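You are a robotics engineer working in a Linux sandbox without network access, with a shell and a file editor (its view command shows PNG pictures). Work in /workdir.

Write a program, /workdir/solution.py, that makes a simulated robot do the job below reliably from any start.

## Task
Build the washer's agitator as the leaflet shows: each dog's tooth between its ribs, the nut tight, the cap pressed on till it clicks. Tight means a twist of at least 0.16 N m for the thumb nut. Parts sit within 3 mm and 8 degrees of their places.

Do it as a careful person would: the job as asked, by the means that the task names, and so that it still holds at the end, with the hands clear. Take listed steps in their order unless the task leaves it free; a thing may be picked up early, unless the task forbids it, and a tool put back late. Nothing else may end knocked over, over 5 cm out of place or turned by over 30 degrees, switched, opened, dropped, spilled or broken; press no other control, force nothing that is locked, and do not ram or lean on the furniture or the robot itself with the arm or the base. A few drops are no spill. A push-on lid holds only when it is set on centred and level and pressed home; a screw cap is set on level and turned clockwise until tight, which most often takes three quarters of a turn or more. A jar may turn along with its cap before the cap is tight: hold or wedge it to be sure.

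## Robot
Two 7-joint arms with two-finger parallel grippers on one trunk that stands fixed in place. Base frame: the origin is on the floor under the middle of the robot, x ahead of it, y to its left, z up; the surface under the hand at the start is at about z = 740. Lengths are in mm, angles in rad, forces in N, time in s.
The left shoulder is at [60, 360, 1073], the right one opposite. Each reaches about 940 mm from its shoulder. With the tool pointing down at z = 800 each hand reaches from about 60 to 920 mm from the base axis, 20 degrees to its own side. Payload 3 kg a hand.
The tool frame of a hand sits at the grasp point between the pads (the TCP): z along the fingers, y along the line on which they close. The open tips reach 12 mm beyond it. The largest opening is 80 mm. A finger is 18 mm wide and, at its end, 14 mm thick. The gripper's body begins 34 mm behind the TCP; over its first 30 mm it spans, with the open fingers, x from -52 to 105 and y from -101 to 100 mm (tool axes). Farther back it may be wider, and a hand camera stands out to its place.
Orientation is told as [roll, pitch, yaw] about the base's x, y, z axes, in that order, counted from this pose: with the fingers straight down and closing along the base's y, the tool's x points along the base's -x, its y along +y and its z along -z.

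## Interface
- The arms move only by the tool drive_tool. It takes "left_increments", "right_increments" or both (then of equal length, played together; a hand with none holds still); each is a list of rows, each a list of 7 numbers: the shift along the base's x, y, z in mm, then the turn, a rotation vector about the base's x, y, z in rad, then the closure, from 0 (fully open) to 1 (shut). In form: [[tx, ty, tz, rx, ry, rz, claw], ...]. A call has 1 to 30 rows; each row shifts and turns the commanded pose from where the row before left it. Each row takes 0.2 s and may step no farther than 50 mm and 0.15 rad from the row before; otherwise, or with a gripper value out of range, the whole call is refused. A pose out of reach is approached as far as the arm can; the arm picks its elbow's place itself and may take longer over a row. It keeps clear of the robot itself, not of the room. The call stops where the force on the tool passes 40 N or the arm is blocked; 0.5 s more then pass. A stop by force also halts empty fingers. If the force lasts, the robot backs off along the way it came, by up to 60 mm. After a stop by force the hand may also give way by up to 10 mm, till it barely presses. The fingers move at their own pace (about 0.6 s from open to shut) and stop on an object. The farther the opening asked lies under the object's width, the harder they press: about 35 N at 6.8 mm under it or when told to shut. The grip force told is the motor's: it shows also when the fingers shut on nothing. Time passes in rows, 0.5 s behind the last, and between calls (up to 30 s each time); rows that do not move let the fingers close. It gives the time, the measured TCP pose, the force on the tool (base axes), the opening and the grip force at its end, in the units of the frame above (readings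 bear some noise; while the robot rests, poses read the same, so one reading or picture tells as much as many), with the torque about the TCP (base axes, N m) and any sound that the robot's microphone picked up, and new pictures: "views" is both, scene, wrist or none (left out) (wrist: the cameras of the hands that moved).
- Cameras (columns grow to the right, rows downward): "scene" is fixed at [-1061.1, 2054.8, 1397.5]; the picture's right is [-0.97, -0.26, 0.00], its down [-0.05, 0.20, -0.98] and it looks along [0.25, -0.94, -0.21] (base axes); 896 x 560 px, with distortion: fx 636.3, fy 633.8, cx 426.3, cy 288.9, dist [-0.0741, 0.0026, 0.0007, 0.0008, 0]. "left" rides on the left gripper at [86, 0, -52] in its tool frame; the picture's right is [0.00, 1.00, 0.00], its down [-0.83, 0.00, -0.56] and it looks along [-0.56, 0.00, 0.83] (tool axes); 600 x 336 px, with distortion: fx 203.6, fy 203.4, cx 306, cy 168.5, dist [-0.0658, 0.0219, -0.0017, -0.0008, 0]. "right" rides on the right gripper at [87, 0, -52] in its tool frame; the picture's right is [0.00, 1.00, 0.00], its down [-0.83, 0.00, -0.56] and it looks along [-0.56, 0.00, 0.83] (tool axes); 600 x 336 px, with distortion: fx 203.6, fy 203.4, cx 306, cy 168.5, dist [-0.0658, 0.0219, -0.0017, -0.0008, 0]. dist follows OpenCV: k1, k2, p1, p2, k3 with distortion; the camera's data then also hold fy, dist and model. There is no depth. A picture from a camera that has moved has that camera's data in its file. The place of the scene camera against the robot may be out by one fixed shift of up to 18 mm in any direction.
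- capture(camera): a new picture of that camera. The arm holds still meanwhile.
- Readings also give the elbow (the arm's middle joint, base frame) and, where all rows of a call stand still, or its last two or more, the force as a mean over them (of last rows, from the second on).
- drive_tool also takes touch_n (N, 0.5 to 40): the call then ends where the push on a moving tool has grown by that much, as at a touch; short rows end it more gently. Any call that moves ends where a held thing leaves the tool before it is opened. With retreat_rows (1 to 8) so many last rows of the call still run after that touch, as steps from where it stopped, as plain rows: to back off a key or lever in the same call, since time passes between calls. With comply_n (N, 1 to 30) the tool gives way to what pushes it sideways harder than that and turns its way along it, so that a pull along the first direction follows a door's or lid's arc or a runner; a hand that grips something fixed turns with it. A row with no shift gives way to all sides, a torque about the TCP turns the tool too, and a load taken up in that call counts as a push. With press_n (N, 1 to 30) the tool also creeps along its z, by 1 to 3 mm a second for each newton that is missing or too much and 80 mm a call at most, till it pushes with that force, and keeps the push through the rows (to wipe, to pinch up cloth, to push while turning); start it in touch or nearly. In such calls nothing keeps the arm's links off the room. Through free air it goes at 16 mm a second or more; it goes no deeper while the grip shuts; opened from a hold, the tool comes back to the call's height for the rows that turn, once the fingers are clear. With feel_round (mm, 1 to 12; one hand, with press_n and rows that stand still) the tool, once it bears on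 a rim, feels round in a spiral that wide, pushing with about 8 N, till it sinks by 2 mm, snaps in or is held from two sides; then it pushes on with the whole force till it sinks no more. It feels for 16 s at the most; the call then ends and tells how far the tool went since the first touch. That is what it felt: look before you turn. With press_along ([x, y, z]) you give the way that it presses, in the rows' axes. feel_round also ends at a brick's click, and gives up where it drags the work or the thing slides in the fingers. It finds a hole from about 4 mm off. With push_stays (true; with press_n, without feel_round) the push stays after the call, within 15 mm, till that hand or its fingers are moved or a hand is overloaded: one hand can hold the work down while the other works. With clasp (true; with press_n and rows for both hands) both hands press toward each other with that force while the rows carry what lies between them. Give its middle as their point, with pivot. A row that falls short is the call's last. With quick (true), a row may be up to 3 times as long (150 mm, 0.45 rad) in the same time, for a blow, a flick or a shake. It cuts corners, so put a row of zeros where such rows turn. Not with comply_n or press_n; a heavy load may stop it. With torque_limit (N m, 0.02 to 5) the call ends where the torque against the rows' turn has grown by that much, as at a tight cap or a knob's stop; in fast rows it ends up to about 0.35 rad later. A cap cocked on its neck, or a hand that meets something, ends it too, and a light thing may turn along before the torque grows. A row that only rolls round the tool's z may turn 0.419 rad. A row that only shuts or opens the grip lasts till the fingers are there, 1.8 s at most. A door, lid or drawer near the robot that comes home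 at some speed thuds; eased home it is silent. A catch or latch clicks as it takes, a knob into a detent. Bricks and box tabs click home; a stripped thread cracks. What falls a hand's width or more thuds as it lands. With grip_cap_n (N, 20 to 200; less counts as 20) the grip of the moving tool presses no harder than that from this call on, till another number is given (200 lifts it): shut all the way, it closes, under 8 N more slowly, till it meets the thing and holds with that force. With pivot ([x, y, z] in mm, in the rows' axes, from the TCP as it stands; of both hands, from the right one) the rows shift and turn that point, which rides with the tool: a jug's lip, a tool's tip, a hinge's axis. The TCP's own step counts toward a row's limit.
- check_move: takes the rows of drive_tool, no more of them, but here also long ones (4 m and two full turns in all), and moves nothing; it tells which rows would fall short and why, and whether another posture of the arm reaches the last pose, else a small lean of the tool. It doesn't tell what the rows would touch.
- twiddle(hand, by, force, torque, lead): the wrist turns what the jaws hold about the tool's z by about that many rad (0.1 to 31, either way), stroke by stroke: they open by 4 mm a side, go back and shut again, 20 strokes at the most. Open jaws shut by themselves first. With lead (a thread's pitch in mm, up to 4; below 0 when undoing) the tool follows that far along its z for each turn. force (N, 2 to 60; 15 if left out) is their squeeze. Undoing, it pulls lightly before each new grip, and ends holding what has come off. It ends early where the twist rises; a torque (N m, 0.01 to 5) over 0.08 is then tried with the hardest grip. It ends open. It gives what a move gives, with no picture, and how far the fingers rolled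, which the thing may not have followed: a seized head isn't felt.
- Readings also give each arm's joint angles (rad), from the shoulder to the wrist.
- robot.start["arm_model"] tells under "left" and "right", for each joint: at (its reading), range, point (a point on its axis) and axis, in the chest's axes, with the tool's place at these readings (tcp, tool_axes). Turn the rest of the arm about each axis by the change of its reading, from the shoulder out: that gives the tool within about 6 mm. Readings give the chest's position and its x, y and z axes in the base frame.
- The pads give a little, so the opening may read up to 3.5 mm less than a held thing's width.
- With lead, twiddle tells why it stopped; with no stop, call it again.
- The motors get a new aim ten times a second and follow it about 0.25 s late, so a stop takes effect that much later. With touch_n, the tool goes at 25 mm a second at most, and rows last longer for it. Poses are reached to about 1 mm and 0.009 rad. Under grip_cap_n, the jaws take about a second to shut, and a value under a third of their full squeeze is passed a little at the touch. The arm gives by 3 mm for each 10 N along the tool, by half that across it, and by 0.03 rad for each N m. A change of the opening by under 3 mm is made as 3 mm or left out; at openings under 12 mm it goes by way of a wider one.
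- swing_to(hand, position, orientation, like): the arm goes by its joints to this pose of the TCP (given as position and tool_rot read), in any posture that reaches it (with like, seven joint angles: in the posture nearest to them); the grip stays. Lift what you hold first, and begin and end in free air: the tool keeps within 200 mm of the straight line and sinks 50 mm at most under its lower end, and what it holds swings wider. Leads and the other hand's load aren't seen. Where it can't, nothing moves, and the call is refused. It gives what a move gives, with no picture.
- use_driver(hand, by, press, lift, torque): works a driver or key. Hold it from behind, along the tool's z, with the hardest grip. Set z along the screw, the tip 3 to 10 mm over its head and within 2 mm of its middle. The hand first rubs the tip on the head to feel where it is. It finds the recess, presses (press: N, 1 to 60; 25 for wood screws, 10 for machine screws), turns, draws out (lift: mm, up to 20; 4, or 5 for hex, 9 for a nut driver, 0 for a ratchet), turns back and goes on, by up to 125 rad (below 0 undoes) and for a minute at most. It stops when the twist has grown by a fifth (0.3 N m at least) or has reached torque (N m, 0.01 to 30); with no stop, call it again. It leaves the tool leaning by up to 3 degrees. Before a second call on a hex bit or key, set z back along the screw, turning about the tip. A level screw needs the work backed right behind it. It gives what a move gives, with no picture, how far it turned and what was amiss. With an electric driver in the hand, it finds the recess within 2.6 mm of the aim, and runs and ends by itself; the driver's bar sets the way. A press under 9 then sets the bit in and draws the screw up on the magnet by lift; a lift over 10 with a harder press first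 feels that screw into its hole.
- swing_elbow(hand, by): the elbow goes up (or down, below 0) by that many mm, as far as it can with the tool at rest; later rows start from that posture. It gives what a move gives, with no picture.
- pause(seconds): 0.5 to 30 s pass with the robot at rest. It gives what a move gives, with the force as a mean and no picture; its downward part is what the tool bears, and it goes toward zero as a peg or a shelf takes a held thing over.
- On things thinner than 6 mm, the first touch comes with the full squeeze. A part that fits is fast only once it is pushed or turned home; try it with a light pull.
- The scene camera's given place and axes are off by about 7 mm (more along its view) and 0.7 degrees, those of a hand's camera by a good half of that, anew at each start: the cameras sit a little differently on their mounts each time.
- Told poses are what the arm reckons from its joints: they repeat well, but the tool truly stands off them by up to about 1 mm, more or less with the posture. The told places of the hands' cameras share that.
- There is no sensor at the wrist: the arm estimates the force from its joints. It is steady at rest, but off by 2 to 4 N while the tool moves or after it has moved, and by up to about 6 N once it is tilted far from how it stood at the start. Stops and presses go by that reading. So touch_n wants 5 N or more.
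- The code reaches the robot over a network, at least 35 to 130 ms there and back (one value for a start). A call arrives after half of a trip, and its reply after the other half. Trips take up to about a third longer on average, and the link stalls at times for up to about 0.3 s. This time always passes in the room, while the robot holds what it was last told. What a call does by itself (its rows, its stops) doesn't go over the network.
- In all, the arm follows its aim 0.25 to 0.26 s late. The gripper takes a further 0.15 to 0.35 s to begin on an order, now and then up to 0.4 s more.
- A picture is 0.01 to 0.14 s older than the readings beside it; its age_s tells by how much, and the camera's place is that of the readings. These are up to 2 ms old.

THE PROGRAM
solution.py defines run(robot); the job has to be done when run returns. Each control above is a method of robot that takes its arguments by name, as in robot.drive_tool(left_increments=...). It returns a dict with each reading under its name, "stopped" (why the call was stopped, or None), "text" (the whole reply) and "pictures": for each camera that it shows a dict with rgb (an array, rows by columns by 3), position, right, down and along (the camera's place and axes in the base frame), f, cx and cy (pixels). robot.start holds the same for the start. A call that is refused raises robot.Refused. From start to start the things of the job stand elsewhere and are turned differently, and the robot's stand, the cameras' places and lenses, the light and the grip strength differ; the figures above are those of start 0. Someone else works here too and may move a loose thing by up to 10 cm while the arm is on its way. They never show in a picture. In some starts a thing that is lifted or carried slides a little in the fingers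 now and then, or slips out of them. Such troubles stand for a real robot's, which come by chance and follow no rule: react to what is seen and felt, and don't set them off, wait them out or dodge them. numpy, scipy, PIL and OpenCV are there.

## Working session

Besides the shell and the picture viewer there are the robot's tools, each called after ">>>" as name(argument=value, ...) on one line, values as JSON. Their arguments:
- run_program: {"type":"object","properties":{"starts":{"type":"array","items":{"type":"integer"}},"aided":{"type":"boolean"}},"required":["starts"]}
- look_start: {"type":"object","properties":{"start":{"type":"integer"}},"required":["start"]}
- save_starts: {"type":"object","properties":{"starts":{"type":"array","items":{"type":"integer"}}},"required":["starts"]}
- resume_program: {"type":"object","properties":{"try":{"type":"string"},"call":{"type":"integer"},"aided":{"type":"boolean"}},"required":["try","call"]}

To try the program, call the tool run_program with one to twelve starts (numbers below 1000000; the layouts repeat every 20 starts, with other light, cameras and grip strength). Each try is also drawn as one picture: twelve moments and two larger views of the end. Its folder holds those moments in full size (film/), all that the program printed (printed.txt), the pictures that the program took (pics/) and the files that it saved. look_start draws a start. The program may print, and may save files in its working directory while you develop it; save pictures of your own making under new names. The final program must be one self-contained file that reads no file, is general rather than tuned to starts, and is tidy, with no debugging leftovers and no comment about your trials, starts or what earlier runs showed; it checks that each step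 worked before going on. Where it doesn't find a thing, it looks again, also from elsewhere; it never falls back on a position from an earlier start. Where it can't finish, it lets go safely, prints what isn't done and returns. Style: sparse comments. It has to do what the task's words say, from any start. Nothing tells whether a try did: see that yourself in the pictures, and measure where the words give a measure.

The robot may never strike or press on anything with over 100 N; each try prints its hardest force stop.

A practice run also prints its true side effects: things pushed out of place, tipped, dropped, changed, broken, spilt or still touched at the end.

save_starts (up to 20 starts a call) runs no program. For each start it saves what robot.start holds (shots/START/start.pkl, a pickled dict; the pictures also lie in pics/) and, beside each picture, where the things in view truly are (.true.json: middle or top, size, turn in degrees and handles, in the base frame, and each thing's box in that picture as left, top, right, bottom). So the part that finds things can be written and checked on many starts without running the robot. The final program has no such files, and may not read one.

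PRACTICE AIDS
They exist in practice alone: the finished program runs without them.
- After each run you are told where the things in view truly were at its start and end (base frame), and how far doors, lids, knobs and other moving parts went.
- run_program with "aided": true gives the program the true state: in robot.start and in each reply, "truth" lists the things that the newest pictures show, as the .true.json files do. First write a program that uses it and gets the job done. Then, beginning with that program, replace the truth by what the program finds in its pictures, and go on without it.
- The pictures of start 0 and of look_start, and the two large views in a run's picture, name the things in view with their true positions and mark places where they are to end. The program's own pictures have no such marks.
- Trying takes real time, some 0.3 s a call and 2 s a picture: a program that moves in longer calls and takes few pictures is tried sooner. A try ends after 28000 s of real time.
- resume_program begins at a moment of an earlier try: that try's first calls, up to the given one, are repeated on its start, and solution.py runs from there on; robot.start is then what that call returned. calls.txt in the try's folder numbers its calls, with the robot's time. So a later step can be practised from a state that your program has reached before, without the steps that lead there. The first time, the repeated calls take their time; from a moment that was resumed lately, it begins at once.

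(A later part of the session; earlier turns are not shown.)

```bash
cd /workdir/dev; cat p_kin.py p_shape.py
```

```text
"""Builds the washer's agitator: thrust ring, cam, four dogs, auger, bearing, thumb nut and cap.

Lengths are in mm and angles in rad. A pose is a pair (point, axes). A station is a pose of the
tool given as (x, y, z, azimuth, tilt): the hand leans by the tilt towards the azimuth.
"""
import itertools
import math
from dataclasses import dataclass

import cv2
import numpy as np
from scipy.spatial import ConvexHull
from scipy.spatial.transform import Rotation

TABLE = 740.0
UP = np.array([0.0, 0.0, 1.0])
DOWNWARD = np.diag([-1.0, 1.0, -1.0])
QUARTER = math.pi / 2
ELBOW_ROOM = {1: 700, -1: 585}
rad = math.radians


class Upset(Exception):
    """A step did not go as planned."""


# ---------------------------------------------------------------- geometry

def turn(v):
    return Rotation.from_rotvec(v).as_matrix()


def turn_of(R):
    return Rotation.from_matrix(R).as_rotvec()


def spin(a):
    return turn(np.multiply.outer(a, UP))


def heading(a):
    return np.array([math.cos(a), math.sin(a), 0.0])


def wrap(a, period=2 * math.pi):
    return (a + period / 2) % period - period / 2


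def pose_of(station):
    return station[..., :3], spin(station[..., 3]) @ turn(np.multiply.outer(station[..., 4], [0, 1.0, 0])) @ DOWNWARD


def raised(station, by):
    return station + [0, 0, by, 0, 0]


def between(stations, reach, angle):
    """Stations at most so far apart along the straight legs of one route, or of a batch of routes."""
    steps = []
    for k in range(stations.shape[-2] - 1):
        a, d = stations[..., k, :], stations[..., k + 1, :] - stations[..., k, :]
        n = max(np.linalg.norm(d[..., :3], axis=-1).max() / reach, np.linalg.norm(d[..., 3:], axis=-1).max() / angle)
        steps += [a + d * (i + 1) / math.ceil(n) for i in range(math.ceil(n))]
    return steps


class Chain:
    """An arm's kinematics, on batches of joint angles."""

    def __init__(self, model, chest):
        self.at = np.array(model["at"])
        self.low, self.high = np.array(model["range"]).T
        self.points = np.array(model["point"]) + chest
        self.axes = np.array(model["axis"])
        self.axes /= np.linalg.norm(self.axes, axis=1, keepdims=True)
        self.tcp = np.array(model["tcp"]) + chest
        self.tool = Rotation.from_matrix(np.array(model["tool_axes"]).T).as_matrix()
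        self.side = int(np.sign(self.points[0, 1]))

    def forward(self, q):
        """The tool's pose, each joint's point, and how each joint moves the tool."""
        R, t = np.tile(np.eye(3), (len(q), 1, 1)), np.zeros((len(q), 3))
        points, axes = [], []
        for i in range(7):
            p, a = R @ self.points[i] + t, R @ self.axes[i]
            Q = turn(a * (q[:, i:i + 1] - self.at[i]))
            R, t = Q @ R, (Q @ (t - p)[..., None])[..., 0] + p
            points.append(p)
            axes.append(a)
        tcp, points, axes = R @ self.tcp + t, np.stack(points, 1), np.stack(axes, 1)
        return tcp, R @ self.tool, points, np.concatenate([np.cross(axes, tcp[:, None] - points) / 300, axes], 2)

    def inverse(self, q, p, R, rounds, weights=1.0):
        """Least joint motion towards a pose, as the arm does it, and whether that gets there."""
        for _ in range(rounds):
            at, now, _, J = self.forward(q)
            miss = np.c_[(p - at) / 300, turn_of(R @ now.transpose(0, 2, 1))]
            J = J * np.reshape(weights, (-1, 1))
            step = (J @ np.linalg.solve(J.transpose(0, 2, 1) @ J + 1e-4 * np.eye(6), miss[..., None]))[..., 0]
            q = np.clip(q + step / np.maximum(1, abs(step).max(1, keepdims=True) / 0.4), self.low, self.high)
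        return q, abs(miss).max(1) < 0.01

    def postures(self, stations):
        """Several postures for each of the stations, and the number of the station that each belongs to."""
        seeds = np.array([[-0.7 * q3, 0.3, q3, 2.0, 0.0, 1.1, q7] for q3 in np.arange(-1.5, 1.6, 0.5) for q7 in (-2.9, -0.8, 1.3)])
        owner = np.repeat(np.arange(len(stations)), len(seeds))
        p, R = pose_of(stations[owner])
        q = np.tile(seeds, (len(stations), 1))
        q[:, 0] -= self.side * np.arctan2(p[:, 1] - self.points[0, 1], p[:, 0] - self.points[0, 0])
        q, _ = self.inverse(q, p, R, 20, np.array([1, 1, 0.05, 1, 1, 1, 1]))
        q, reached = self.inverse(q, p, R, 5)
        distinct = np.unique(np.c_[owner, np.round(q[:, [2, 6]] * 2)][reached], axis=0, return_index=True)[1]
        return q[reached][distinct], owner[reached][distinct]

    def ease(self, q, room):
        """How far postures keep from joint limits, singular stretches, the trunk and the room (rad, or alike)."""
        p, R, points, J = self.forward(q)
        elbow, wrist = points[:, 3], points[:, 5]
        links = np.stack([p - 150 * R[..., 2], p - 220 * R[..., 2], wrist, (3 * wrist + elbow) / 4, (wrist + elbow) / 2], 1)
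        out = self.side * elbow[:, 1]
        return np.min([np.minimum(q - self.low, self.high - q + [0, 0, 0, 0.15, 0, 0, 0]).min(1),
                       0.1 + np.linalg.svd(J, compute_uv=False)[:, -1], q[:, 3] - 0.45,
                       (elbow[:, 2] - 1080) / 250, (out - 100) / 200, (ELBOW_ROOM[self.side] - out) / 150,
                       (room.distance(links).min(1) - 60) / 80], axis=0)

    def follow(self, q, routes, room):
        """The least ease of postures that are driven along their routes."""
        least = np.full(len(q), np.inf)
        for step in between(routes, 60, 0.3):
            q, reached = self.inverse(q, *pose_of(step), 4)
            least = np.minimum(least, np.where(reached, self.ease(q, room), -1))
        return least


# ---------------------------------------------------------------- shapes

def lathe(*profile, at=(0.0, 0.0)):
    """Corners of a round solid with a convex profile of (radius, height) pairs."""
    sides = 4 * math.ceil(2 * math.sqrt(max(r for r, _ in profile)))
    a = np.arange(sides) * 2 * math.pi / sides
    return np.vstack([np.c_[at[0] + r * np.cos(a), at[1] + r * np.sin(a), np.full(sides, z)] for r, z in profile])


def rod(radius, foot, top, at=(0.0, 0.0)):
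    return lathe((radius, foot), (radius, top), at=at)


def box(low, high):
    return np.array(list(itertools.product(*zip(low, high))), float)


def plate(profile, half):
    """Corners of a solid with a profile of (x, z) pairs, so far to either side of y = 0."""
    return np.array([(x, y, z) for x, z in profile for y in (-half, half)], float)


def fourfold(*solids):
    """Copies of the solids on the four diagonals."""
    return [solid @ spin((k + 0.5) * QUARTER).T for k in range(4) for solid in solids]


class Shape:
    """A union of convex solids, each given by its corners. Plain ones show no edges; mouths are rims of holes."""

    def __init__(self, solids, plain=(), mouths=()):
        self.solids = [*solids, *plain]
        self.low, self.high = np.vstack(self.solids).min(0), np.vstack(self.solids).max(0)
        self.planes = [np.unique(ConvexHull(corners).equations.round(5), axis=0) for corners in self.solids]
        edges = [[a, b, UP, UP] for mouth in mouths for a, b in zip(mouth, np.roll(mouth, 1, axis=0))]
        for corners in solids:
            hull = ConvexHull(corners)
            for i, k in np.argwhere(hull.neighbors > np.arange(len(hull.neighbors))[:, None]):
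                faces = hull.equations[[i, hull.neighbors[i, k]], :3]
                if faces[0] @ faces[1] < 0.99999:
                    edges.append([*corners[np.delete(hull.simplices[i], k)], *faces])
        a, b, one, other = np.array(edges).transpose(1, 0, 2)
        count = np.ceil(np.linalg.norm(b - a, axis=1) / (1.5 + np.linalg.norm(self.high - self.low) / 60)).astype(int)
        of = np.repeat(np.arange(len(count)), count)
        self.spans = ((b - a) / count[:, None])[of]
        self.points = a[of] + self.spans * np.concatenate([np.arange(n) + 0.5 for n in count])[:, None]
        self.faces = np.stack([one, other])[:, of]
        bend = (one * other).sum(1)[of]
        self.sharp = (bend < 0.7) | (bend == 1)
        self.middle = (solids[0].min(0) + solids[0].max(0)) / 2
        self.size = (solids[0].max(0) - solids[0].min(0))[:2].min()

    def skin(self, scale, count=40):
        """Points along the edges of the first solid, drawn in or out from its middle."""
        own = np.flatnonzero(abs((self.points @ self.planes[0][:, :3].T + self.planes[0][:, 3]).max(1)) < 0.01)
        lengths = np.cumsum(np.linalg.norm(self.spans[own], axis=1) * self.sharp[own])
        picked = own[np.searchsorted(lengths, (np.arange(count) + 0.5) / count * lengths[-1])]
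        return self.middle + (self.points[picked] - self.middle) * scale

    def distance(self, points):
        outside = np.linalg.norm(points - np.clip(points, self.low, self.high), axis=-1)
        near = outside < 100
        close = np.c_[points[near], np.ones(near.sum())].astype(np.float32)
        outside[near] = np.min([(planes.astype(np.float32) @ close.T).max(0) for planes in self.planes], axis=0)
        return outside

    def hides(self, points, eye, margin):
        """Which of the points lie behind or in the solids, as seen from the eye."""
        hidden = np.zeros(len(points), bool)
        for planes in self.planes:
            here = points @ planes[:, :3].T + planes[:, 3] - margin
            slope = planes[:, :3] @ eye + planes[:, 3] - margin - here + 1e-9
            cross = -here / slope
            hidden |= np.where(slope < 0, cross, 0).max(1).clip(0) < np.where(slope > 0, cross, 1).min(1).clip(None, 1)
        return hidden

    def outline(self, eye):
        """Points of the edges that show from the eye, and the piece of edge that each stands for."""
        front = ((eye - self.points) * self.faces).sum(2) > 0
        shown = np.flatnonzero((front[0] != front[1]) | (front[0] & self.sharp))
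        shown = shown[~self.hides(self.points[shown], eye, -0.2)]
        return self.points[shown], self.spans[shown]


@dataclass(eq=False)
class Kind:
    """A kind of thing. Its colour is given as ranges of warmth, greenness and brightness beside the table's wood,
    and its bulk is how much wider than its first solid it looks."""
    name: str
    shape: Shape
    colour: tuple
    yaws: tuple = (0.0,)
    count: int = 1
    bulk: float = 1.0


PALE = ((-0.5, -0.16), (-0.03, 0.06), (-0.9, 1))
QUARTER_TURN = np.arange(12) * QUARTER / 12
TRAY_FLOOR = 4.0
TRAY = Kind("tray", Shape([np.vstack([rod(14, 0, 10, (x, y)) for x in (-141, 141) for y in (-111, 111)])]),
            ((-1.05, -0.56), (0, 0.15), (-3, 1)), np.arange(16) * math.pi / 16, 2)
TRAY_RIM = Shape([box((-155, 118, 0), (155, 125, 12)) * [1, side, 1] for side in (-1, 1)]
                 + [box((148, -125, 0), (155, 125, 12)) * [side, 1, 1] for side in (-1, 1)])
LEAFLET = Kind("leaflet", Shape([plate([(0, 3), (3, 1), (154, 265), (151, 267)], 211)], [plate([(10, 0), (193, 0), (154, 260)], 190)]),
               PALE, np.arange(-5, 6) * 0.12)
BASE = Kind("base", Shape([lathe((100, 0), (100, 3.6), (72, 15)), rod(47.8, 20, 75), rod(40.5, 75, 78.8), box((-8, -8, 70), (8, 8, 100)),
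                           lathe((7.45, 90), (7.45, 187.3), (6.45, 188.3)), lathe((3.75, 180), (3.75, 202.2), (2.95, 203)),
                           *fourfold(plate([(40, 4), (97, 4), (95.1, 23.9), (60, 63.6), (47, 68.7), (40, 68.7)], 2.4))],
                          [lathe((72, 15), (50, 31))]), PALE, QUARTER_TURN)
RING = Kind("thrust ring", Shape([rod(24, 0.8, 8.8)], mouths=[lathe((11.9, 8.8))]), ((-0.58, -0.2), (-0.06, 0.08), (-3, -0.7)))
CAM = Kind("cam", Shape([rod(41, 0, 5.9), rod(15, 3, 17.8),
                         *fourfold(rod(3, 3, 16.8, (30, 0)), box((23.1, 11, 3), (25, 16.4, 9.5)), box((35, 11, 3), (36.9, 16.4, 9.5)))],
                        mouths=[box((-8.3, -8.3, 17.8), (8.3, 8.3, 17.8))[[0, 2, 6, 4]]]), ((-0.22, 0.35), (0.016, 0.08), (-1.6, 1)), QUARTER_TURN)
DOG = Kind("dog", Shape([np.vstack([rod(6.5, 0.5, 17.8), plate([(18.3, 0.5), (18.3, 17.8)], 2.25)])], mouths=[lathe((3.35, 17.8))]),
           ((0.25, 2), (-0.8, -0.06), (-3, 1)), np.arange(12) * math.pi / 6, 4)
AUGER = Kind("auger", Shape([lathe((48.1, 0), (48.1, 47.8), (23, 70.8)), rod(23, 50, 97.7), rod(25.1, 97.7, 105),
                             lathe((25, 95.2), (27, 97.7), (25, 100.2))], [rod(63, 8, 38)], [lathe((7.8, 105))]), PALE, bulk=1.3)
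BEARING = Kind("bearing", Shape([rod(16, 0.7, 7.9)], mouths=[lathe((8.2, 7.9))]), ((-0.3, 1.2), (0.05, 0.3), (-3, 1)))
NUT = Kind("thumb nut", Shape([rod(15.45, 0.7, 14.9)], mouths=[lathe((4.25, 14.9))]), ((-0.58, -0.2), (-0.06, 0.08), (-3, -0.2)))
CAP = Kind("cap", Shape([lathe((28.65, 0), (28.65, 37.9), (27.6, 40), (13, 45.2), (0, 46))]), ((-2, -0.55), (0.22, 0.8), (-3, 1)))
KINDS = (TRAY, BASE, LEAFLET, AUGER, CAM, CAP, RING, NUT, BEARING, DOG)


class Thing:
    """A thing at a pose; its origin is the middle of its underside. Its riders move along with it."""

    def __init__(self, kind, p, R):
        self.kind, self.shape, self.p, self.R = kind, kind.shape, np.array(p, float), R
        self.riders = []

    @property
    def yaw(self):
        return math.atan2(self.R[1, 0], self.R[0, 0])

    @property
    def parts(self):
        return [self] + [part for rider in self.riders for part in rider.parts]

    def local(self, points):
        return (points - self.p) @ self.R

    def world(self, points):
        return points @ self.R.T + self.p

    def put(self, p, R):
        origin, change = self.p, R @ self.R.T
        for part in self.parts:
            part.p, part.R = p + change @ (part.p - origin), turn(turn_of(change @ part.R))
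        return self

    def copy(self):
        twin = Thing(self.kind, self.p, self.R)
        twin.riders = [rider.copy() for rider in self.riders]
        return twin

    def without(self, kind):
        self.riders = [r for r in self.riders if r.kind is not kind]
        return self
```

```bash
cd /workdir/dev; cat p_shot.py p_room.py
```

```text
# ---------------------------------------------------------------- seeing

def sample(image, pixels):
    return cv2.remap(image, pixels.astype(np.float32), None, cv2.INTER_CUBIC, borderMode=cv2.BORDER_REPLICATE)


def finger_boxes(gap):
    """Boxes around the fingers, in the tool's frame."""
    half = [((-9, 0, -5), (9, 14.5, 11)), ((-9, 0, -13), (9, 20.5, -5)), ((-9, 9, -36), (9, 27, -13))]
    return [(box(*corners) + [0, gap / 2, 0]) * [1, side, 1] for corners in half for side in (-1, 1)]


class Camera:
    """What is learnt about a hand's camera: its shift and turn on the mount, and how it renders the table's wood."""

    def __init__(self):
        self.mount = np.zeros(6)
        self.doubt = 7.0
        self.wood = None


class Shot:
    """A picture from a hand's camera."""

    def __init__(self, picture, camera, tool, gap):
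        self.picture, self.camera, self.tool = picture, camera, tool
        axes = np.c_[picture["right"], picture["down"], picture["along"]]
        self.told = np.array(picture["position"]), turn(turn_of(axes))
        self.fingers = Shape(finger_boxes(gap))
        rgb = cv2.GaussianBlur(picture["rgb"].astype(np.float32), (0, 0), 0.6)
        self.bands = rgb @ np.float32([[0.3, 0.7, -0.4], [0.3, -0.7, -0.4], [0.3, 0.0, 0.8]])
        self.tint = np.log(cv2.GaussianBlur(rgb, (0, 0), 0.6) + 8) @ np.float32([[1, -0.65, 1 / 3], [0, 1, 1 / 3], [-1, -0.35, 1 / 3]])
        if camera.wood is None:
            camera.wood = self.wood()

    def wood(self):
        """The tint of the table, which is the warmest large surface."""
        spots = np.stack(np.meshgrid(np.arange(350, 700, 10), np.arange(-450, 450, 10), TABLE), -1).reshape(-1, 3)
        tints = sample(self.tint, self.project(spots[self.sees(spots)])[None])[0]
        return np.median(tints[abs(tints[:, 0] - np.percentile(tints[:, 0], 85)) < 0.15], axis=0)

    @property
    def pose(self):
        p, R = self.told
        return p + R @ self.camera.mount[:3], R @ turn(self.camera.mount[3:])

    def project(self, points):
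        p, R = self.pose
        local = (points - p) @ R
        x, y = np.moveaxis(np.clip(local[..., :2] / np.maximum(local[..., 2:], 1), -2.2, 2.2), -1, 0)
        k1, k2, p1, p2, k3 = self.picture["dist"]
        r2 = x * x + y * y
        scale = 1 + r2 * (k1 + r2 * (k2 + r2 * k3))
        return np.stack([self.picture["f"] * (x * scale + 2 * p1 * x * y + p2 * (r2 + 2 * x * x)) + self.picture["cx"],
                         self.picture["fy"] * (y * scale + 2 * p2 * x * y + p1 * (r2 + 2 * y * y)) + self.picture["cy"]], -1)

    def sees(self, points, others=()):
        """Which of the points are in the picture and hidden neither by the fingers nor by the other things."""
        eye, (p, R) = self.pose[0], self.tool
        pixels = self.project(points)
        seen = ((pixels > 3) & (pixels < np.array(self.tint.shape[1::-1]) - 4)).all(1)
        seen[seen] = ~self.fingers.hides((points[seen] - p) @ R, (eye - p) @ R, 0.5 + self.camera.doubt / 2)
        for other in others:
            if other.kind is not TRAY:
                seen[seen] = ~other.shape.hides(other.local(points[seen]), other.local(eye), 0.6)
        return seen

    def outline(self, thing, others=()):
        """The points of a thing's edges that show, their normals in the picture and their lengths in pixels."""
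        around = {part for other in [thing, *others] for part in other.parts}
        pieces = []
        for part in thing.parts:
            points, spans = part.shape.outline(part.local(self.pose[0]))
            points, spans = part.world(points), spans @ part.R.T
            pieces.append(np.stack([points, spans])[:, self.sees(points, around - {part})])
        points, spans = np.concatenate(pieces, 1)
        along = self.project(points + spans / 2) - self.project(points - spans / 2)
        lengths = np.linalg.norm(along, axis=1) + 1e-9
        return points, along[:, ::-1] * [-1, 1] / lengths[:, None], lengths

    def edges(self, points, normals, reach):
        """How many pixels along each normal the clearest edge lies, and how clear it is (0 to 1)."""
        if not len(points):
            return np.zeros((2, 0))
        steps = np.arange(-reach - 1, reach + 1.1, 0.5)
        lines = self.project(points)[:, None] + normals[:, None] * steps[:, None]
        profile = np.mean([sample(self.bands, lines + k * normals[:, None, ::-1] * [-1, 1]) for k in (-1, 0, 1)], axis=0)
        slope = np.linalg.norm(profile[:, 2:] - profile[:, :-2], axis=2) / np.sqrt(profile[..., :1].mean(1) + 10)
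        left, middle, right = slope[:, :-2], slope[:, 1:-1], slope[:, 2:]
        merit = np.where((middle >= left) & (middle >= right), middle * np.exp(-(steps[2:-2] / reach) ** 2), 0)
        best = np.arange(len(points)), merit.argmax(1)
        offsets = steps[2:-2][best[1]] + 0.25 * ((left - right) / np.minimum(left - 2 * middle + right, -1e-6))[best].clip(-1, 1)
        return offsets, np.where(merit[best] > 0, np.clip((middle[best] - 0.15) / 0.5, 0, 1), 0)

    def match(self, thing, others=()):
        """The share of a thing's outline that lies on edges in the picture."""
        points, normals, lengths = self.outline(thing, others)
        offsets, clarity = self.edges(points, normals, 1.5)
        return (lengths * clarity * np.exp(-offsets ** 2)).sum() / (lengths.sum() + 5)

    def likeness(self, kind):
        """A picture that is 1 where the colour is the kind's, 0 where it is not, and 0.5 over the fingers and the margin."""
        low, high = np.array(kind.colour).T + self.camera.wood
        like = ((self.tint > low) & (self.tint < high)).all(2).astype(np.float32)
        for corners in self.fingers.solids:
            outline = cv2.convexHull(self.project(corners @ self.tool[1].T + self.tool[0]).astype(np.int32))
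            cv2.fillConvexPoly(like, outline, 0.5)
        like[[0, -1]] = like[:, [0, -1]] = 0.5
        return like

    def read(self, image, points):
        u, v = np.moveaxis(self.project(points).round().astype(int), -1, 0)
        return image[v.clip(0, image.shape[0] - 1), u.clip(0, image.shape[1] - 1)]

    def shows(self, thing, others=()):
        """Whether the thing is there by its edges and colour; None where too little of it is in view."""
        skin = thing.world(thing.shape.skin(0.8))
        skin = skin[self.sees(skin, {part for other in others for part in other.parts} - set(thing.parts))]
        if len(skin) < 12:
            return None
        return bool(self.match(thing, others) > 0.55 and self.read(self.likeness(thing.kind), skin).mean() > 0.4)


def fit(shots, things, leeway, reaches, others=(), calibrate=False):
    """Moves the things, within their leeway in their own axes, till their edges lie on those in the shots."""
    camera = shots[0].camera
    spread = np.r_[np.resize(leeway, 6 * len(things)), np.repeat([6, 0.008], 3) * calibrate] + 1e-7
    total = np.r_[np.zeros(6 * len(things)), camera.mount * calibrate]
    for reach in reaches:
        slopes, offsets, weights = [], [], []
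        for shot, (k, thing) in itertools.product(shots, enumerate(things)):
            points, normals, lengths = shot.outline(thing, [*things, *others])
            offset, clarity = shot.edges(points, normals, reach)
            moved = shot.project(points[:, None] + 0.01 * np.eye(3)) - shot.project(points)[:, None]
            pull = (moved * normals[:, None]).sum(2) / 0.01
            eye, R = shot.pose
            slope = np.zeros((len(points), len(total)))
            slope[:, 6 * k:6 * k + 6] = np.c_[pull @ thing.R, np.cross(points - thing.p, pull) @ thing.R]
            slope[:, -6:] = -np.c_[pull @ R, np.cross(points - eye, pull) @ R]
            slopes.append(slope * spread)
            offsets.append(offset)
            weights.append(clarity * lengths)
        J, offsets, weights = np.vstack(slopes), np.concatenate(offsets), np.concatenate(weights)
        step, scale = np.zeros(len(total)), max(0.4, reach / 5)
        for wider in (4, 2, 1, 1, 1):
            w = weights / (1 + ((offsets - J @ step) / (scale * wider)) ** 2) ** 2 / (2 * scale) ** 2
            step = np.linalg.solve(J.T @ (J * w[:, None]) + np.eye(len(total)), J.T @ (w * offsets) - total / spread)
        total += step * spread
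        for thing, move in zip(things, (step * spread).reshape(-1, 6)):
            thing.put(thing.world(move[:3]), thing.R @ turn(move[3:]))
        if calibrate:
            camera.mount = total[-6:].copy()


def calibrate(shots, base, trays):
    """Finds how the camera sits on its mount from shots of the base and trays; tells whether all shots agree."""
    leeway = [20, 20, 1, 0, 0, 0.3]
    fit(shots, [base, *trays], leeway, (12, 10, 8, 6, 4), calibrate=True)
    base.put(base.p, max(spin(base.yaw + wrap(QUARTER_TURN, QUARTER)),
                         key=lambda R: sum(shot.match(base.copy().put(base.p, R)) for shot in shots)))
    for thing in (base, *trays):
        thing.put(np.r_[thing.p[:2], TABLE], thing.R)
    fit(shots, [base, *trays], leeway, (4, 3, 2, 2, 1.5, 1.5), calibrate=True)
    return min(shot.match(base) for shot in shots) > 0.5


# ---------------------------------------------------------------- the things on the table

class Room:
    """The things on the table, as they were last seen."""

    def __init__(self, things=()):
        self.things = list(things)

    def without(self, *things):
        return Room(t for t in self.things if t not in things)

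    def all(self, kind):
        return [t for t in self.things if t.kind is kind]

    def floor(self, kind, spots):
        """The height of what a thing of this kind would stand on at each of the spots."""
        height = np.full(len(spots), TABLE)
        for tray in self.all(TRAY) if kind not in (TRAY, BASE, LEAFLET) else ():
            inside = (abs(tray.local(np.c_[spots[:, :2], height])) < tray.shape.high)[:, :2].all(1)
            height[inside] = TABLE + TRAY_FLOOR
        return height

    def stand(self, shot, thing, reaches):
        """Fits a thing that stands upright; tells whether the shot shows it there."""
        thing.put(np.r_[thing.p[:2], self.floor(thing.kind, thing.p[None])], spin(thing.yaw))
        fit([shot], [thing], [20, 20, shot.camera.doubt, 0, 0, 0.4 * (len(thing.kind.yaws) > 1)], reaches, self.things)
        return shot.shows(thing, self.things)

    def confirm(self, shot, thing):
        """Whether a known thing is still about where it was (None: out of view); if so its pose is renewed."""
        twin = thing.copy()
        seen = self.without(thing).stand(shot, twin, (5, 3, 2, 1.5, 1.5))
        if seen:
            thing.put(twin.p, twin.R)
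        return seen

    def search(self, shot, model):
        """The things like the model that the shot shows where nothing is known to be, the clearest first."""
        kind, shape = model.kind, model.shape
        like, step = shot.likeness(kind), min(shape.size / 6, 15)
        ahead = np.arange(650, 1050, step) if kind is LEAFLET else np.arange(260, 900, step)
        spots = np.stack(np.meshgrid(ahead, np.arange(-620, 620, step), 0.0), -1).reshape(-1, 3)
        spots[:, 2] = self.floor(kind, spots) + shape.middle[2]
        if kind is not LEAFLET:
            spots = spots[shot.read(like, spots[:, None] + shape.skin(0.7, 6) - shape.middle).mean(1) > 0.55]
            spots = spots[shot.sees(spots, [part for thing in self.things for part in thing.parts])]
        inner, outer = (np.vstack([shape.skin(s * kind.bulk, 29) for s in scales]) - shape.middle for scales in ((0.7, 0.9), (1.12, 1.3)))
        scores = np.array([shot.read(like, spots[:, None] + inner @ R.T).mean(1) - 0.7 * shot.read(like, spots[:, None] + outer @ R.T).mean(1)
                           for R in spin(np.array(kind.yaws))])
        found = []
        for _ in range(4 + kind.count):
            if not (scores > 0.25).any():
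                break
            near = np.linalg.norm(spots - spots[scores.max(0).argmax()], axis=1) < shape.size * 0.7
            tries = []
            for yaw, score in zip(kind.yaws, scores[:, near]):
                if score.max() > scores.max() - 0.25:
                    tries.append(model.copy().put(spots[near][score.argmax()] - spin(yaw) @ shape.middle, spin(yaw)))
                    self.stand(shot, tries[-1], (8, 5, 3) if shape.size > 50 else (5, 3, 2))
            scores[:, near] = 0
            best = max(tries, key=lambda thing: shot.match(thing, self.things))
            if self.stand(shot, best, (3, 2, 1.5, 1.5)):
                found.append(best)
        found.sort(key=lambda thing: -shot.match(thing, self.things))
        return [t for k, t in enumerate(found) if all(np.linalg.norm(t.p - other.p) > 0.9 * shape.size for other in found[:k])]

    def update(self, shot, kinds):
        """Looks for things of these kinds, known or not, and gives those that the shot shows."""
        shown = []
        for kind in kinds:
            seen = {thing: self.confirm(shot, thing) for thing in self.all(kind)}
            shown += [thing for thing in seen if seen[thing]]
            gone = [thing for thing in seen if not seen[thing]]
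            unknown = kind.count - sum(part.kind is kind for thing in self.things for part in thing.parts)
            if not unknown and False not in seen.values():
                continue
            model = gone[0] if gone else Thing(kind, np.zeros(3), np.eye(3))
            for k, new in enumerate(self.without(*gone).search(shot, model)[:unknown + len(gone)]):
                if k < unknown:
                    self.things.append(new)
                    shown.append(new)
                else:
                    old = min(gone, key=lambda thing: np.linalg.norm(thing.p - new.p) + 200 * (seen[thing] is None))
                    gone.remove(old)
                    shown.append(old.put(new.p, spin(old.yaw + wrap(new.yaw - old.yaw, QUARTER) if kind is BASE else new.yaw)))
        return shown

    def distance(self, points):
        least = np.full(points.shape[:-1], 500.0)
        for part in (part for thing in self.things for part in thing.parts):
            least = np.minimum(least, (TRAY_RIM if part.kind is TRAY else part.shape).distance(part.local(points)))
        return least

    def clearance(self, routes, points):
        """The least distance that points of the tool keep from everything, along each of the routes."""
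        least = np.full(len(routes), 500.0)
        for step in [routes[:, 0]] + between(routes, 30, 0.3):
            p, R = pose_of(step)
            least = np.minimum(least, self.distance(p[:, None] + points @ R.transpose(0, 2, 1)).min(1))
        return least
```

```bash
cd /workdir/dev; cat p_hand.py
```

```text
# ---------------------------------------------------------------- moving

def hand_points(gap):
    """Points on the hand where it may meet something, in the tool's frame."""
    body = [box((-20, -101, -75), (20, 101, -34)), box((-52, -16, -82), (-27, 16, -46)), box((73, -13, -85), (108, 13, -52))]
    points = [(30, 0, -91), (45, 0, -85), (60, 0, -78)]
    for corners in finger_boxes(gap) + body:
        low, high = corners.min(0), corners.max(0)
        points += itertools.product(*(np.linspace(low[k], high[k], int((high[k] - low[k]) / step) + 2) for k, step in enumerate((20, 15, 45))))
    return np.array(points)


def vantage(at, distance, azimuth, tilt):
    """The station from which the hand's camera has a point in the middle of its picture."""
    R = pose_of(np.array([0, 0, 0, azimuth, tilt]))[1]
    return np.r_[at - R @ ([86.5, 0, -52] + distance * np.array([-0.56, 0, 0.83])), azimuth, tilt]


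def carrying(grip, p, R):
    """The station that brings a part, gripped at this pose in the tool's frame, as near as can be to a pose."""
    tool = R @ grip.R.T
    azimuth = math.atan2(-tool[0, 1], tool[1, 1])
    station = np.array([0, 0, 0, azimuth, math.atan2(-tool[:, 2] @ heading(azimuth), -tool[2, 2])])
    station[:3] = p - pose_of(station)[1] @ grip.p
    return station


class Hand:
    """One arm with its gripper and camera. Its grip is the part that it holds, in the tool's frame."""

    def __init__(self, robot, side):
        self.robot, self.side = robot, side
        self.chain = Chain(robot.start["arm_model"][side], np.array(robot.start["chest position"]))
        self.perch = np.array([450.0, 400 if side == "left" else -330, TABLE + 380])
        self.camera = Camera()
        self.grip = None
        self.closure = 0.0
        self.aim = np.zeros(5)
        self.read(robot.start)
        self.aim = self.station

    def read(self, reply):
        self.text, self.stopped, self.pictures = reply["text"], reply["stopped"], reply.get("pictures")
        self.p = np.array(reply[self.side + "_position"], float)
        self.R = Rotation.from_euler("xyz", reply[self.side + "_tool_rot"]).as_matrix() @ DOWNWARD
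        _, tilt, azimuth = reply[self.side + "_tool_rot"]
        self.station = np.r_[self.p, self.aim[3] + wrap(azimuth - self.aim[3]), tilt]
        self.gap = reply[self.side + "_finger_gap"]
        self.force = np.array(reply[self.side + "_wrist_force"])
        self.joints = np.array(reply[self.side + "_joint angles"])

    def rows(self, stations, reach, angle=0.14):
        poses = [pose_of(s) for s in [self.aim] + between(np.array([self.aim, *stations]), reach, angle)]
        return [[*(p1 - p0), *turn_of(R1 @ R0.T)] for (p0, R0), (p1, R1) in zip(poses, poses[1:])]

    def increments(self, rows):
        return {self.side + "_increments": [[*map(float, row), self.closure] for row in rows]}

    def drive(self, rows, **options):
        """Plays the rows; tells whether they ran to their end."""
        for k in range(0, len(rows), 30):
            self.read(self.robot.drive_tool(**self.increments(rows[k:k + 30]), **options))
            if self.stopped or "out of reach" in self.text:
                return False
        return True

    def move(self, *stations, gap=None, step=45):
        """Goes through free air by way of the stations."""
        if gap is not None:
            self.closure = 1 - gap / 80
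        rows = self.rows(stations, step) + [np.zeros(6)]
        self.aim = np.array([self.aim, *stations][-1])
        if not self.drive(rows):
            self.aim = self.station
            raise Upset("the %s hand did not get through: %s" % (self.side, self.stopped or "out of reach"))

    def jaws(self, gap):
        """Opens or shuts the fingers and waits for them."""
        self.closure = 1 - gap / 80
        self.drive([np.zeros(6)])

    def settle(self, station, step=45):
        """Goes to a station and takes out the error that the arm is left with."""
        station = np.r_[station[:3], self.aim[3] + wrap(station[3] - self.aim[3]), station[4]]
        self.move(station, step=step)
        for _ in range(3):
            p, R = pose_of(station)
            shift, twist = p - self.p, turn_of(R @ self.R.T)
            if np.linalg.norm(shift[:2]) < 0.4 and np.linalg.norm(twist) < 0.01:
                break
            self.drive([np.r_[shift, twist] * 0.8, np.zeros(6)])

    def lower(self, z, force, step=4):
        """Goes straight down to a height or to a touch; tells whether it touched."""
        goal = raised(self.aim, z - self.aim[2])
        rows = self.rows([goal], step) or [np.zeros(6)]
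        self.aim = goal
        if not self.drive(rows, touch_n=force):
            self.aim = raised(goal, self.p[2] - z) if "row's line" in self.text else self.station
        return bool(self.stopped)

    def look(self):
        self.drive([np.zeros(6)], views="wrist")
        return Shot(self.pictures[self.side], self.camera, (self.p, self.R), self.gap)

    def held(self):
        return self.grip.copy().put(self.p + self.R @ self.grip.p, self.R @ self.grip.R)

    def hold(self, part):
        self.grip = part.copy().put((part.p - self.p) @ self.R, self.R.T @ part.R)

    def way(self, routes, room, costs):
        """The best way up, across and down into one of the routes: its merit, the route's number and all stations."""
        ways, owner = [], []
        for (k, route), whole in itertools.product(enumerate(routes), (-1, 0, 1)):
            route = route + [0, 0, 0, wrap(route[0, 3] - self.aim[3]) + self.aim[3] - route[0, 3] + whole * 2 * math.pi, 0]
            for top in {max(self.aim[2], route[0, 2], least) for least in (0, TABLE + 340)} if abs(route[0, 3] - self.aim[3]) < 4.5 else ():
                ways.append([raised(self.aim, top - self.aim[2]), raised(route[0], top - route[0, 2]), *route])
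                owner.append(k)
        ways, points = np.array(ways), hand_points(80 * (1 - self.closure))
        if self.grip:
            points = np.vstack([points, self.grip.world(np.vstack(self.grip.shape.solids)[::5])])
        ease = self.chain.follow(np.tile(self.joints, (len(ways), 1)), np.insert(ways, 0, self.aim, axis=1), room)
        ease = np.minimum(ease, room.clearance(ways[:, :3], points) / 40)
        merit = np.minimum(ease, 0.3) - costs[owner] - 0.01 * abs(ways[:, 2, 3] - self.aim[3]) - 1e-4 * (ways[:, 0, 2] - self.aim[2])
        for k in np.argsort(-merit)[:5]:
            rows = self.rows(ways[k], 200, 0.7)[:30] or [np.zeros(6)]
            if ease[k] > 0.03 and "fall short" not in self.robot.check_move(**self.increments(rows))["text"]:
                return merit[k], owner[k], ways[k]
        return -np.inf, None, None

    def begin(self, routes, room, costs=0.0):
        """Picks the route that the arm follows best, in another posture if need be, and goes to its first station."""
        routes = np.array(routes)
        costs = np.zeros(len(routes)) + costs - np.min(costs)
        merit, number, way = self.way(routes, room, costs)
        if merit < 0.15:
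            perched = np.concatenate([routes[:, :1], routes[:, :1], routes], 1)
            perched[:, 0, :3], perched[:, 1, 2] = self.perch, self.perch[2]
            postures, owner = self.chain.postures(perched[:, 0])
            ease = self.chain.follow(postures, perched[owner], room)
            promise = np.minimum(ease, 0.3) + 0.05 * ease - costs[owner]
            for k in np.argsort(-promise)[:3]:
                if ease[k] > 0.03 and promise[k] > merit + 0.15:
                    self.swing(perched[owner[k], 0], postures[k], room)
                    merit, number, way = self.way(routes, room, costs)
        if way is None:
            raise Upset("the %s arm finds no way" % self.side)
        self.move(*way[:3])
        return number

    def rest(self, room, place):
        """Goes to a place high above everything, turned as suits the arm."""
        if np.linalg.norm(self.p - place) > 10:
            stations = [[[*place, self.aim[3] + a, tilt]] for a in np.arange(-4, 5) * 0.5 for tilt in (self.aim[4], 0.0)]
            way = self.way(np.array(stations), room, np.zeros(len(stations)))[2]
            self.move(*([raised(self.aim, max(self.perch[2] - self.aim[2], 0)), [*place, *self.aim[3:]]] if way is None else way))

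    def park(self, room):
        self.rest(room, np.array([450, self.chain.side * 430, TABLE + 560]))

    def swing(self, station, posture, room):
        self.rest(room, self.perch)
        try:
            self.read(self.robot.swing_to(hand=self.side, position=station[:3].tolist(), like=posture.tolist(),
                                          orientation=[0.0, float(station[4]), float(wrap(station[3]))]))
        except self.robot.Refused:
            return
        self.aim = self.station if self.stopped else station
        if self.stopped:
            raise Upset("the %s hand did not get through: %s" % (self.side, self.stopped))
```

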